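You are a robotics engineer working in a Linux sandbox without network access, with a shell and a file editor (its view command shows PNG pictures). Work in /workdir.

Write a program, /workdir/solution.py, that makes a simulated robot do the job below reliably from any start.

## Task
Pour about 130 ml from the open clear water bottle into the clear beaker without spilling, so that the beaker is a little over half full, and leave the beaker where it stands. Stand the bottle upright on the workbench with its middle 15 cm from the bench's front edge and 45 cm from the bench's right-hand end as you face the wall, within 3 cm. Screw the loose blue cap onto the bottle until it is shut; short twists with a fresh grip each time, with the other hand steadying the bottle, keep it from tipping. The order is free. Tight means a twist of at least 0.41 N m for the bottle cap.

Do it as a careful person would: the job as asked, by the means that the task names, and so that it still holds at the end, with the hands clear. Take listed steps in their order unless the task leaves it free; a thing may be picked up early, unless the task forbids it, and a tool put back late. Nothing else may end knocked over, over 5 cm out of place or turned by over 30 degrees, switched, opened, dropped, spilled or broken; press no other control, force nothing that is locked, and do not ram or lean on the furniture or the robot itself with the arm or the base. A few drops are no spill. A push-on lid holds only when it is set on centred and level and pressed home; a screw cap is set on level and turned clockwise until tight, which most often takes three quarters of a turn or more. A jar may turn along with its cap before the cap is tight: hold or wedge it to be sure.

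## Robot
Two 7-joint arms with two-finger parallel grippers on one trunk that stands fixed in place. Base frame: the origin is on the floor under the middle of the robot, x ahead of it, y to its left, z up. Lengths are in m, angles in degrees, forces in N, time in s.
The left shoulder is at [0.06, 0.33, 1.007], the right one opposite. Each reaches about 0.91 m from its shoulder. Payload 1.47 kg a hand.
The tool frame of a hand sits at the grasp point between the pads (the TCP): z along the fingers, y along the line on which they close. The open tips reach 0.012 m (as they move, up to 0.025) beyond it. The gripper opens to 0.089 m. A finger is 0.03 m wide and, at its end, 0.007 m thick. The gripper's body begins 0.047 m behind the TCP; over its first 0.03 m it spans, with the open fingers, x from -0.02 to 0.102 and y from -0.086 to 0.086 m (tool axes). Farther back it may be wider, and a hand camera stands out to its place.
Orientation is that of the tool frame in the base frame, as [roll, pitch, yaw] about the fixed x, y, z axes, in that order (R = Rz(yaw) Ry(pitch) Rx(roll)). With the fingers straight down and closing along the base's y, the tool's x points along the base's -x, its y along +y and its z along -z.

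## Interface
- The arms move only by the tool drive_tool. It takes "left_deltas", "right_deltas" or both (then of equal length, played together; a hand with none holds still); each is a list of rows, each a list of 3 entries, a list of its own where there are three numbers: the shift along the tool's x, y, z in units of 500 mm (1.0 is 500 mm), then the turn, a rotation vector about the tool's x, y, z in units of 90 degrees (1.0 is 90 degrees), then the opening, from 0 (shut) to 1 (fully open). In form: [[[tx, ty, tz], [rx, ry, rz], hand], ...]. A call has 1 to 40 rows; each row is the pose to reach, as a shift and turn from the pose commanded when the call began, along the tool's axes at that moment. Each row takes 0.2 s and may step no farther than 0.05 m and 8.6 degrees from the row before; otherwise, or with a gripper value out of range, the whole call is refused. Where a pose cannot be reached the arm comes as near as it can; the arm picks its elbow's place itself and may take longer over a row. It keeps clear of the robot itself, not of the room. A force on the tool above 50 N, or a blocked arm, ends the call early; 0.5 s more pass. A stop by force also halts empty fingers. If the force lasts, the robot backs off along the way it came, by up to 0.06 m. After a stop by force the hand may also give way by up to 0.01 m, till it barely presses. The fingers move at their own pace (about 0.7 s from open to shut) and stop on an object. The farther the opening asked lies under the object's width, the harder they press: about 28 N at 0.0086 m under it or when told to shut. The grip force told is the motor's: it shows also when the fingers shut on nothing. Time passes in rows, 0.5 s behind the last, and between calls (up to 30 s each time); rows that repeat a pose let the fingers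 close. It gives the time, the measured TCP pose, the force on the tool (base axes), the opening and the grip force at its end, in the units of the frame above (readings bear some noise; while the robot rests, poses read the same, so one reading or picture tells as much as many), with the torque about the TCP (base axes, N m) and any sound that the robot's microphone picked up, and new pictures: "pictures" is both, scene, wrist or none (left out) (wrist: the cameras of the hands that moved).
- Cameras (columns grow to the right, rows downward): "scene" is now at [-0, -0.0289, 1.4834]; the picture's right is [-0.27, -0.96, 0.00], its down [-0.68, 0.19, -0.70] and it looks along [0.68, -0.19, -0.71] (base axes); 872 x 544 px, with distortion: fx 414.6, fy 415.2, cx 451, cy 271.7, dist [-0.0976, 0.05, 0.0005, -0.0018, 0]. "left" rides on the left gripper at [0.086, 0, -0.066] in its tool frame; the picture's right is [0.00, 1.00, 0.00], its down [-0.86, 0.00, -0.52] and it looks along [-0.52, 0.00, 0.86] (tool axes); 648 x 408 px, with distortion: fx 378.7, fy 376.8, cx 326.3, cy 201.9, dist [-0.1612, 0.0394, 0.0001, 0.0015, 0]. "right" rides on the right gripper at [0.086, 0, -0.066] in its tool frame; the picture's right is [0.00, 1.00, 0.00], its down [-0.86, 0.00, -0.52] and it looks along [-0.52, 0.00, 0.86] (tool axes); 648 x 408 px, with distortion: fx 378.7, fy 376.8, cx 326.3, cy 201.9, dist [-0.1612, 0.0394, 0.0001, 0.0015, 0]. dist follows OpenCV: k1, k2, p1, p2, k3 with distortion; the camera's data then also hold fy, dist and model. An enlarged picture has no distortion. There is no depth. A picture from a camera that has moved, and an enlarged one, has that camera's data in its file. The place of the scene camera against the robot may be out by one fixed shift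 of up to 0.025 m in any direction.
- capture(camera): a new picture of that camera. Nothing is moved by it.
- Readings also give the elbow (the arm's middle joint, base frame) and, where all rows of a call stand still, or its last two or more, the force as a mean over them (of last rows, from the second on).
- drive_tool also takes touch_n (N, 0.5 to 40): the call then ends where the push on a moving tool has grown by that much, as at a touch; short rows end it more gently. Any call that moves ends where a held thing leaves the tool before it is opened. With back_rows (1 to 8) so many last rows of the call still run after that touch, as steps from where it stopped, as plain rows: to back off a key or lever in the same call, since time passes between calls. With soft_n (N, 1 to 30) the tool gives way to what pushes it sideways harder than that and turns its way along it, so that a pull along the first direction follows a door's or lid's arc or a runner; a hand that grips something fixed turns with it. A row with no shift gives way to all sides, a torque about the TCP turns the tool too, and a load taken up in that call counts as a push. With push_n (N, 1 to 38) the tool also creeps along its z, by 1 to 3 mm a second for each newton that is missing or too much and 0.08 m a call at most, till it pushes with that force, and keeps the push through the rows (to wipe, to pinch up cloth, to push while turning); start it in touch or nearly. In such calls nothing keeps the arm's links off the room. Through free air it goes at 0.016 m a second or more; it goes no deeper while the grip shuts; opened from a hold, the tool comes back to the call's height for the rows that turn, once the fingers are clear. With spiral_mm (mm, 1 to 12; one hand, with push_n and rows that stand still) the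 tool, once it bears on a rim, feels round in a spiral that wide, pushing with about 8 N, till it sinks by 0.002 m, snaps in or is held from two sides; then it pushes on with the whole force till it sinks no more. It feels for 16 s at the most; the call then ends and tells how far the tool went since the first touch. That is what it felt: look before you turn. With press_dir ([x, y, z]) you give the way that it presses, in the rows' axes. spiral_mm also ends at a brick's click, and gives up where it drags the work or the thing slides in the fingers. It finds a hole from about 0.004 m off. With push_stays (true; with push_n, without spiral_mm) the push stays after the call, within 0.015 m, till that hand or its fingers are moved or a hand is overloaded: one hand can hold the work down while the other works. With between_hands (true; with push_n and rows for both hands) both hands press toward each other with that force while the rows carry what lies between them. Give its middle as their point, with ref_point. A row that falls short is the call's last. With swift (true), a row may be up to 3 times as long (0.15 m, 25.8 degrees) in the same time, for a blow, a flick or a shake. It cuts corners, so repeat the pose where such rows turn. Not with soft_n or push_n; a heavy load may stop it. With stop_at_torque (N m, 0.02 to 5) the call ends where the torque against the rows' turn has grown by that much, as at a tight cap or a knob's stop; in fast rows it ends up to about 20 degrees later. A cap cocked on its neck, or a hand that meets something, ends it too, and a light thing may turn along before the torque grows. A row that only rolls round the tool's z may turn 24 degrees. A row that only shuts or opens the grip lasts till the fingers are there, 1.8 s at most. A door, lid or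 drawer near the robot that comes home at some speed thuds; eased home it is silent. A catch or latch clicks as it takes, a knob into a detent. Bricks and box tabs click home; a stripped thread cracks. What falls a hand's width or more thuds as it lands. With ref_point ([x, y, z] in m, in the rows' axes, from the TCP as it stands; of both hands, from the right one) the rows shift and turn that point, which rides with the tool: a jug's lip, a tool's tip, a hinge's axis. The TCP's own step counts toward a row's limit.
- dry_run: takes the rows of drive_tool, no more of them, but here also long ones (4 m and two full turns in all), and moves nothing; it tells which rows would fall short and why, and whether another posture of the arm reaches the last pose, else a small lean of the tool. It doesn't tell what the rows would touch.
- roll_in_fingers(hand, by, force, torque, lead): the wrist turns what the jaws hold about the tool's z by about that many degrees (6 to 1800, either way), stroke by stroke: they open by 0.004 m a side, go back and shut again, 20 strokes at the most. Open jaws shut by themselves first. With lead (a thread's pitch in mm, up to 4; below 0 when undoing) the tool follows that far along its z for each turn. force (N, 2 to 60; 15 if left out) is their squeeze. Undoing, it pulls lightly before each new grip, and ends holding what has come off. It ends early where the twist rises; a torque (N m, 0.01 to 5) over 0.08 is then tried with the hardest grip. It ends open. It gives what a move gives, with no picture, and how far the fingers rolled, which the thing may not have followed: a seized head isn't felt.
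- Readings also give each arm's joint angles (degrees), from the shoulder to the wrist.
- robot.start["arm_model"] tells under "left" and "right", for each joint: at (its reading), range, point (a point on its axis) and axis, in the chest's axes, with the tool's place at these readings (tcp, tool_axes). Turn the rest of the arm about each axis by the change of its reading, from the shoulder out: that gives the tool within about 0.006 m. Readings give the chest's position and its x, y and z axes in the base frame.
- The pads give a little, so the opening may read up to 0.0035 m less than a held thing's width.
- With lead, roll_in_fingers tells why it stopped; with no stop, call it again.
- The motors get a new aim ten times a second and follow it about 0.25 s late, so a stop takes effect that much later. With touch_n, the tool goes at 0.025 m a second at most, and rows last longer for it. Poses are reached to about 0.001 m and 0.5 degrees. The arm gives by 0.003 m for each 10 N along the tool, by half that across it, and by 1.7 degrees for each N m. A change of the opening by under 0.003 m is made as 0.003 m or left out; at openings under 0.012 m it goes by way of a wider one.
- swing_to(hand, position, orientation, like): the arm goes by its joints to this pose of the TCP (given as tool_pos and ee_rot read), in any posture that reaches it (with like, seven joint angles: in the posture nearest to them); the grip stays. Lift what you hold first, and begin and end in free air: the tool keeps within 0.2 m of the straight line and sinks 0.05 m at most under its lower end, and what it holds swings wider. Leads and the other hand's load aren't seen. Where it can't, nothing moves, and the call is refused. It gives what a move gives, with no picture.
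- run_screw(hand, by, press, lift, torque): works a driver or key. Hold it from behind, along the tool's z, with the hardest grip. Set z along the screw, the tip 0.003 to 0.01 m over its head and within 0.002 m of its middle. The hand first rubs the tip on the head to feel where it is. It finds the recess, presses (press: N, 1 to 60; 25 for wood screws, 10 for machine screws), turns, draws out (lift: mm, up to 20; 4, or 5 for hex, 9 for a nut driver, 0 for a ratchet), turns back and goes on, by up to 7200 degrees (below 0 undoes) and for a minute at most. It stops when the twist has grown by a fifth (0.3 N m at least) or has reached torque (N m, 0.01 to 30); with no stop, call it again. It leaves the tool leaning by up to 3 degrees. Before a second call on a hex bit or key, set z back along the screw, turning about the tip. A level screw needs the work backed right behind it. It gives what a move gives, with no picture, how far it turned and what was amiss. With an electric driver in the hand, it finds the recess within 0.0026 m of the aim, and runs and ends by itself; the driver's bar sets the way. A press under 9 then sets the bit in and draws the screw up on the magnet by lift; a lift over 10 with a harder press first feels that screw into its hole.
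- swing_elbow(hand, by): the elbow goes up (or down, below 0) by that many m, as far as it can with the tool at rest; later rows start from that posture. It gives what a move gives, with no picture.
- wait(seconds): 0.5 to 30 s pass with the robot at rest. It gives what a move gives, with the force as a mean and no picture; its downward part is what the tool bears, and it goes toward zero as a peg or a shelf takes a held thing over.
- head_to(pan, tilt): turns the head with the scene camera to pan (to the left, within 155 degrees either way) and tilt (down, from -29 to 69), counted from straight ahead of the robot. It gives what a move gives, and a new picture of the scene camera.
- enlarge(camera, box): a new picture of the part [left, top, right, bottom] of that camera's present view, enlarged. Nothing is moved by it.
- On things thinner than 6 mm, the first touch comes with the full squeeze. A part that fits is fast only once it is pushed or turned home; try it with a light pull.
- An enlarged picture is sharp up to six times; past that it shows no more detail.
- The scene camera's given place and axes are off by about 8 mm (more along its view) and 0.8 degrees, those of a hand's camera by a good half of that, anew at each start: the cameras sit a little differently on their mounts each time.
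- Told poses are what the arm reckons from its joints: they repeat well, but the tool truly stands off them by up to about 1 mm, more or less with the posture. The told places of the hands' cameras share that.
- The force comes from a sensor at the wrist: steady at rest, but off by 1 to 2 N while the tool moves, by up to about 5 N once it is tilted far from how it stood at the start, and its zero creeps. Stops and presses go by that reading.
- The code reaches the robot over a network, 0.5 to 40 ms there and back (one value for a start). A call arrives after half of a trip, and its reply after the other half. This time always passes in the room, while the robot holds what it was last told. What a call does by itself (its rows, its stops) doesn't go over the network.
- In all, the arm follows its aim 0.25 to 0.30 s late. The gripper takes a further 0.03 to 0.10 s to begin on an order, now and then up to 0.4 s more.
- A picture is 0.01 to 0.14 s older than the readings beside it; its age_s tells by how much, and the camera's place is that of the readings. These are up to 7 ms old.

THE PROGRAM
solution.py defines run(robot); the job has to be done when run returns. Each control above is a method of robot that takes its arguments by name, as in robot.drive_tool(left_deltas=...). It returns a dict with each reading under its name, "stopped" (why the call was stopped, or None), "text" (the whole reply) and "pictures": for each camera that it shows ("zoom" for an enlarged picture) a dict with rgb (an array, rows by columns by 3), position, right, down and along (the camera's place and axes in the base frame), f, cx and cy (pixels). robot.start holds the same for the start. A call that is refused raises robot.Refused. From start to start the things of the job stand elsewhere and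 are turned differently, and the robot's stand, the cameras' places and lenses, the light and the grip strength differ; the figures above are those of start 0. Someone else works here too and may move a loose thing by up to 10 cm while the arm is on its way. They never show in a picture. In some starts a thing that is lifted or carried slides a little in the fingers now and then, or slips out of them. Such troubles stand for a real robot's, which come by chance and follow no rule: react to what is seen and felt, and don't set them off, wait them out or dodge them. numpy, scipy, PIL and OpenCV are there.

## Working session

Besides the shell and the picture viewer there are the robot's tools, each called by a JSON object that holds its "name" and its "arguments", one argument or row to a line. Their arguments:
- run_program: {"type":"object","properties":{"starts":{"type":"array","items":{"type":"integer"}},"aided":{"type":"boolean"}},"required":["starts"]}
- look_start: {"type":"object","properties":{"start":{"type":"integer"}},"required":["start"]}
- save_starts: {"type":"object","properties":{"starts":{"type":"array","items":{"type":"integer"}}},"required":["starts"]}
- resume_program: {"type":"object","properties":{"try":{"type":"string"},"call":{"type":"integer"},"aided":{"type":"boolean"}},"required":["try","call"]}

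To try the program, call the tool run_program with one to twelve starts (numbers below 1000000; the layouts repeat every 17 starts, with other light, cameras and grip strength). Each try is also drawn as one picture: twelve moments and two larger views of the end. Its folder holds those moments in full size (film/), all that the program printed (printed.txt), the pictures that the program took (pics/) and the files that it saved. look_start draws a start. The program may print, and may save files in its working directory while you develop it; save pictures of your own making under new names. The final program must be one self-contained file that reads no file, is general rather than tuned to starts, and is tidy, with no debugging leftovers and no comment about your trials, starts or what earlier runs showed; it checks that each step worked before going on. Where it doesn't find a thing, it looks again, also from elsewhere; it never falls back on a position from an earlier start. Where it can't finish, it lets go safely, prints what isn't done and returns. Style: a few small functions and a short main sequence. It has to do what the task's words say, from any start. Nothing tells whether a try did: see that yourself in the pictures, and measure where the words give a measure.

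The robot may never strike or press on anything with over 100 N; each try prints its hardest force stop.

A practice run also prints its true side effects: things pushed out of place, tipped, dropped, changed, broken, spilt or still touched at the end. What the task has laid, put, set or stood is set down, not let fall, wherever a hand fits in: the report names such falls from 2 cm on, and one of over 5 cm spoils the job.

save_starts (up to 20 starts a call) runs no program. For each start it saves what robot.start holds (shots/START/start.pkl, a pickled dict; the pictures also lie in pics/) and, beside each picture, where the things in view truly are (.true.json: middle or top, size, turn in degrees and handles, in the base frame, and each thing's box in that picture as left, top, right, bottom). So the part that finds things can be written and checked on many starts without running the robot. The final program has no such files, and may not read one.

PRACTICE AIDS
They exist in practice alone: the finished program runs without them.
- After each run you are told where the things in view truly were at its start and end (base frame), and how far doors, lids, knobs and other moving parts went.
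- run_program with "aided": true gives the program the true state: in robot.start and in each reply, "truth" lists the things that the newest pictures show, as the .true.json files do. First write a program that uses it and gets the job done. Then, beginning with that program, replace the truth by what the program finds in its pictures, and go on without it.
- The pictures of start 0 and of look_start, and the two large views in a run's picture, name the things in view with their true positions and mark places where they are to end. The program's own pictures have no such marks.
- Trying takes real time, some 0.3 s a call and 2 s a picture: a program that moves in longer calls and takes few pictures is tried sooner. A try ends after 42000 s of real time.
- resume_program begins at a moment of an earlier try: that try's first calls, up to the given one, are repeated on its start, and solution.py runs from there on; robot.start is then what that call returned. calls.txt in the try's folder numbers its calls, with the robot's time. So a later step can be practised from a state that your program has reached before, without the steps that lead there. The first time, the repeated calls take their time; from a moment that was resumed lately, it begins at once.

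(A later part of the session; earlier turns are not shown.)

View /workdir/view/caps_038.png

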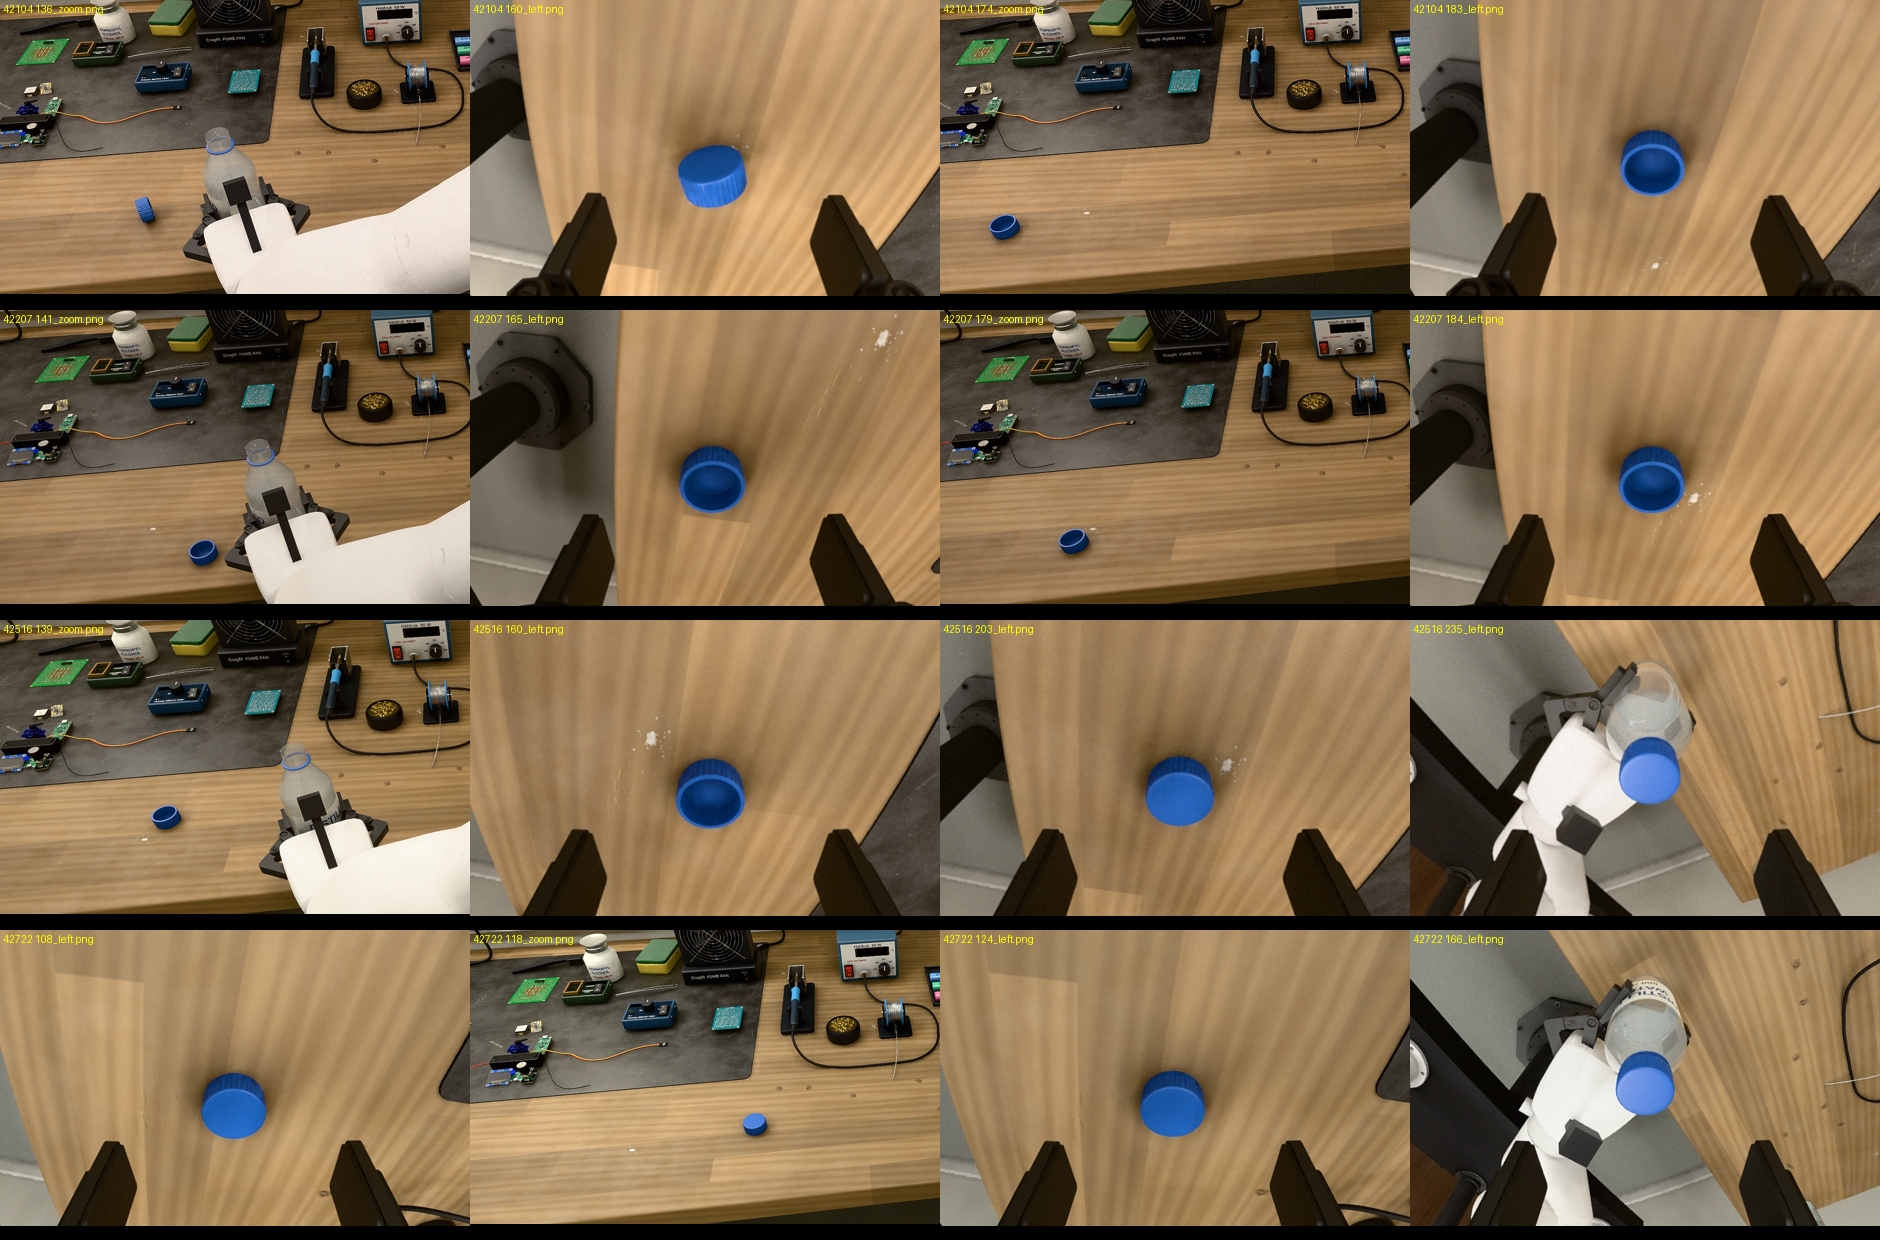

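View /workdir/runs/038_start42104/film.png

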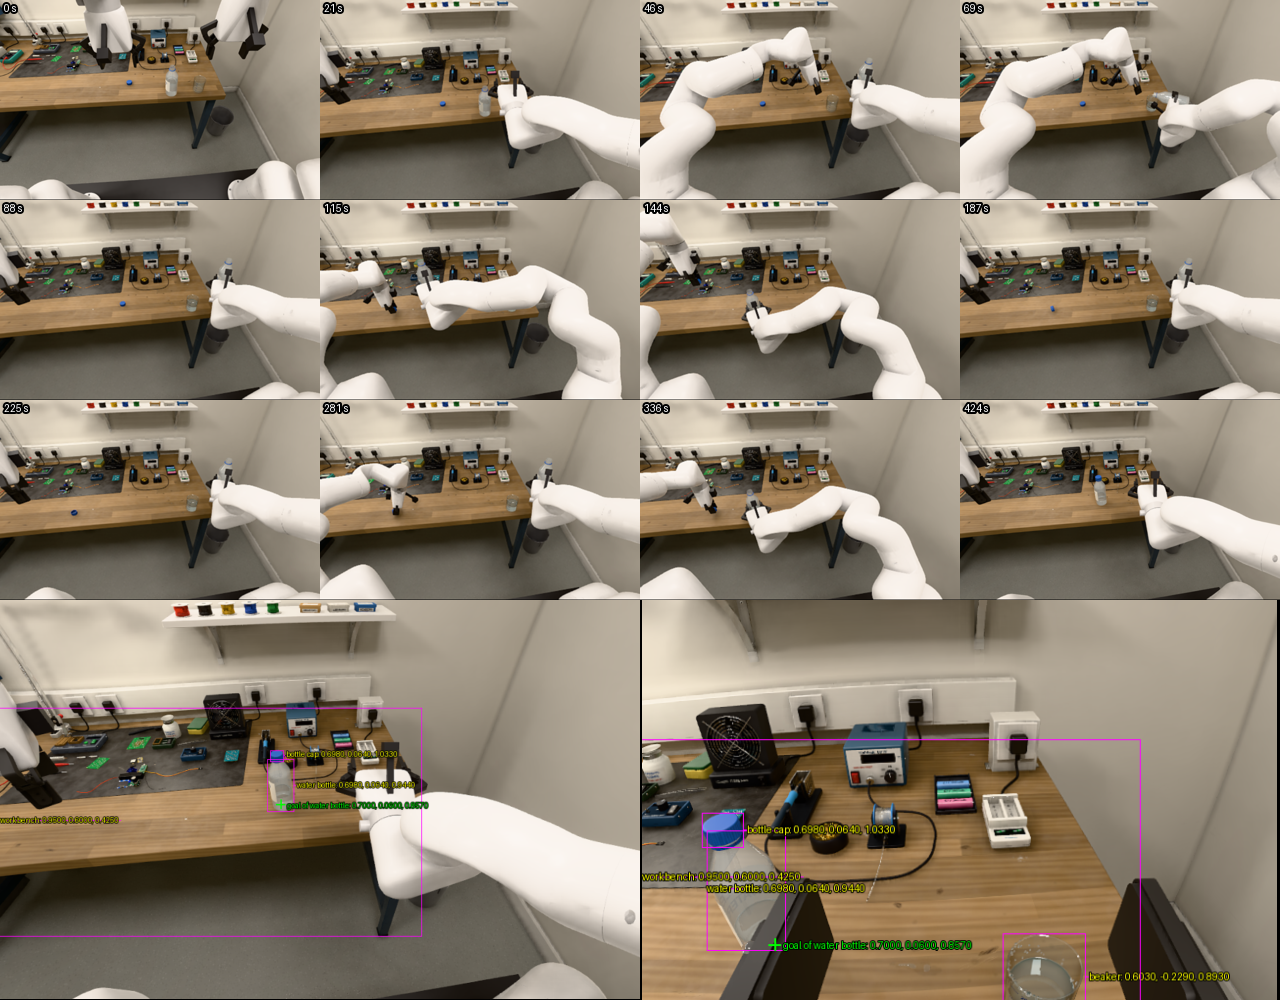

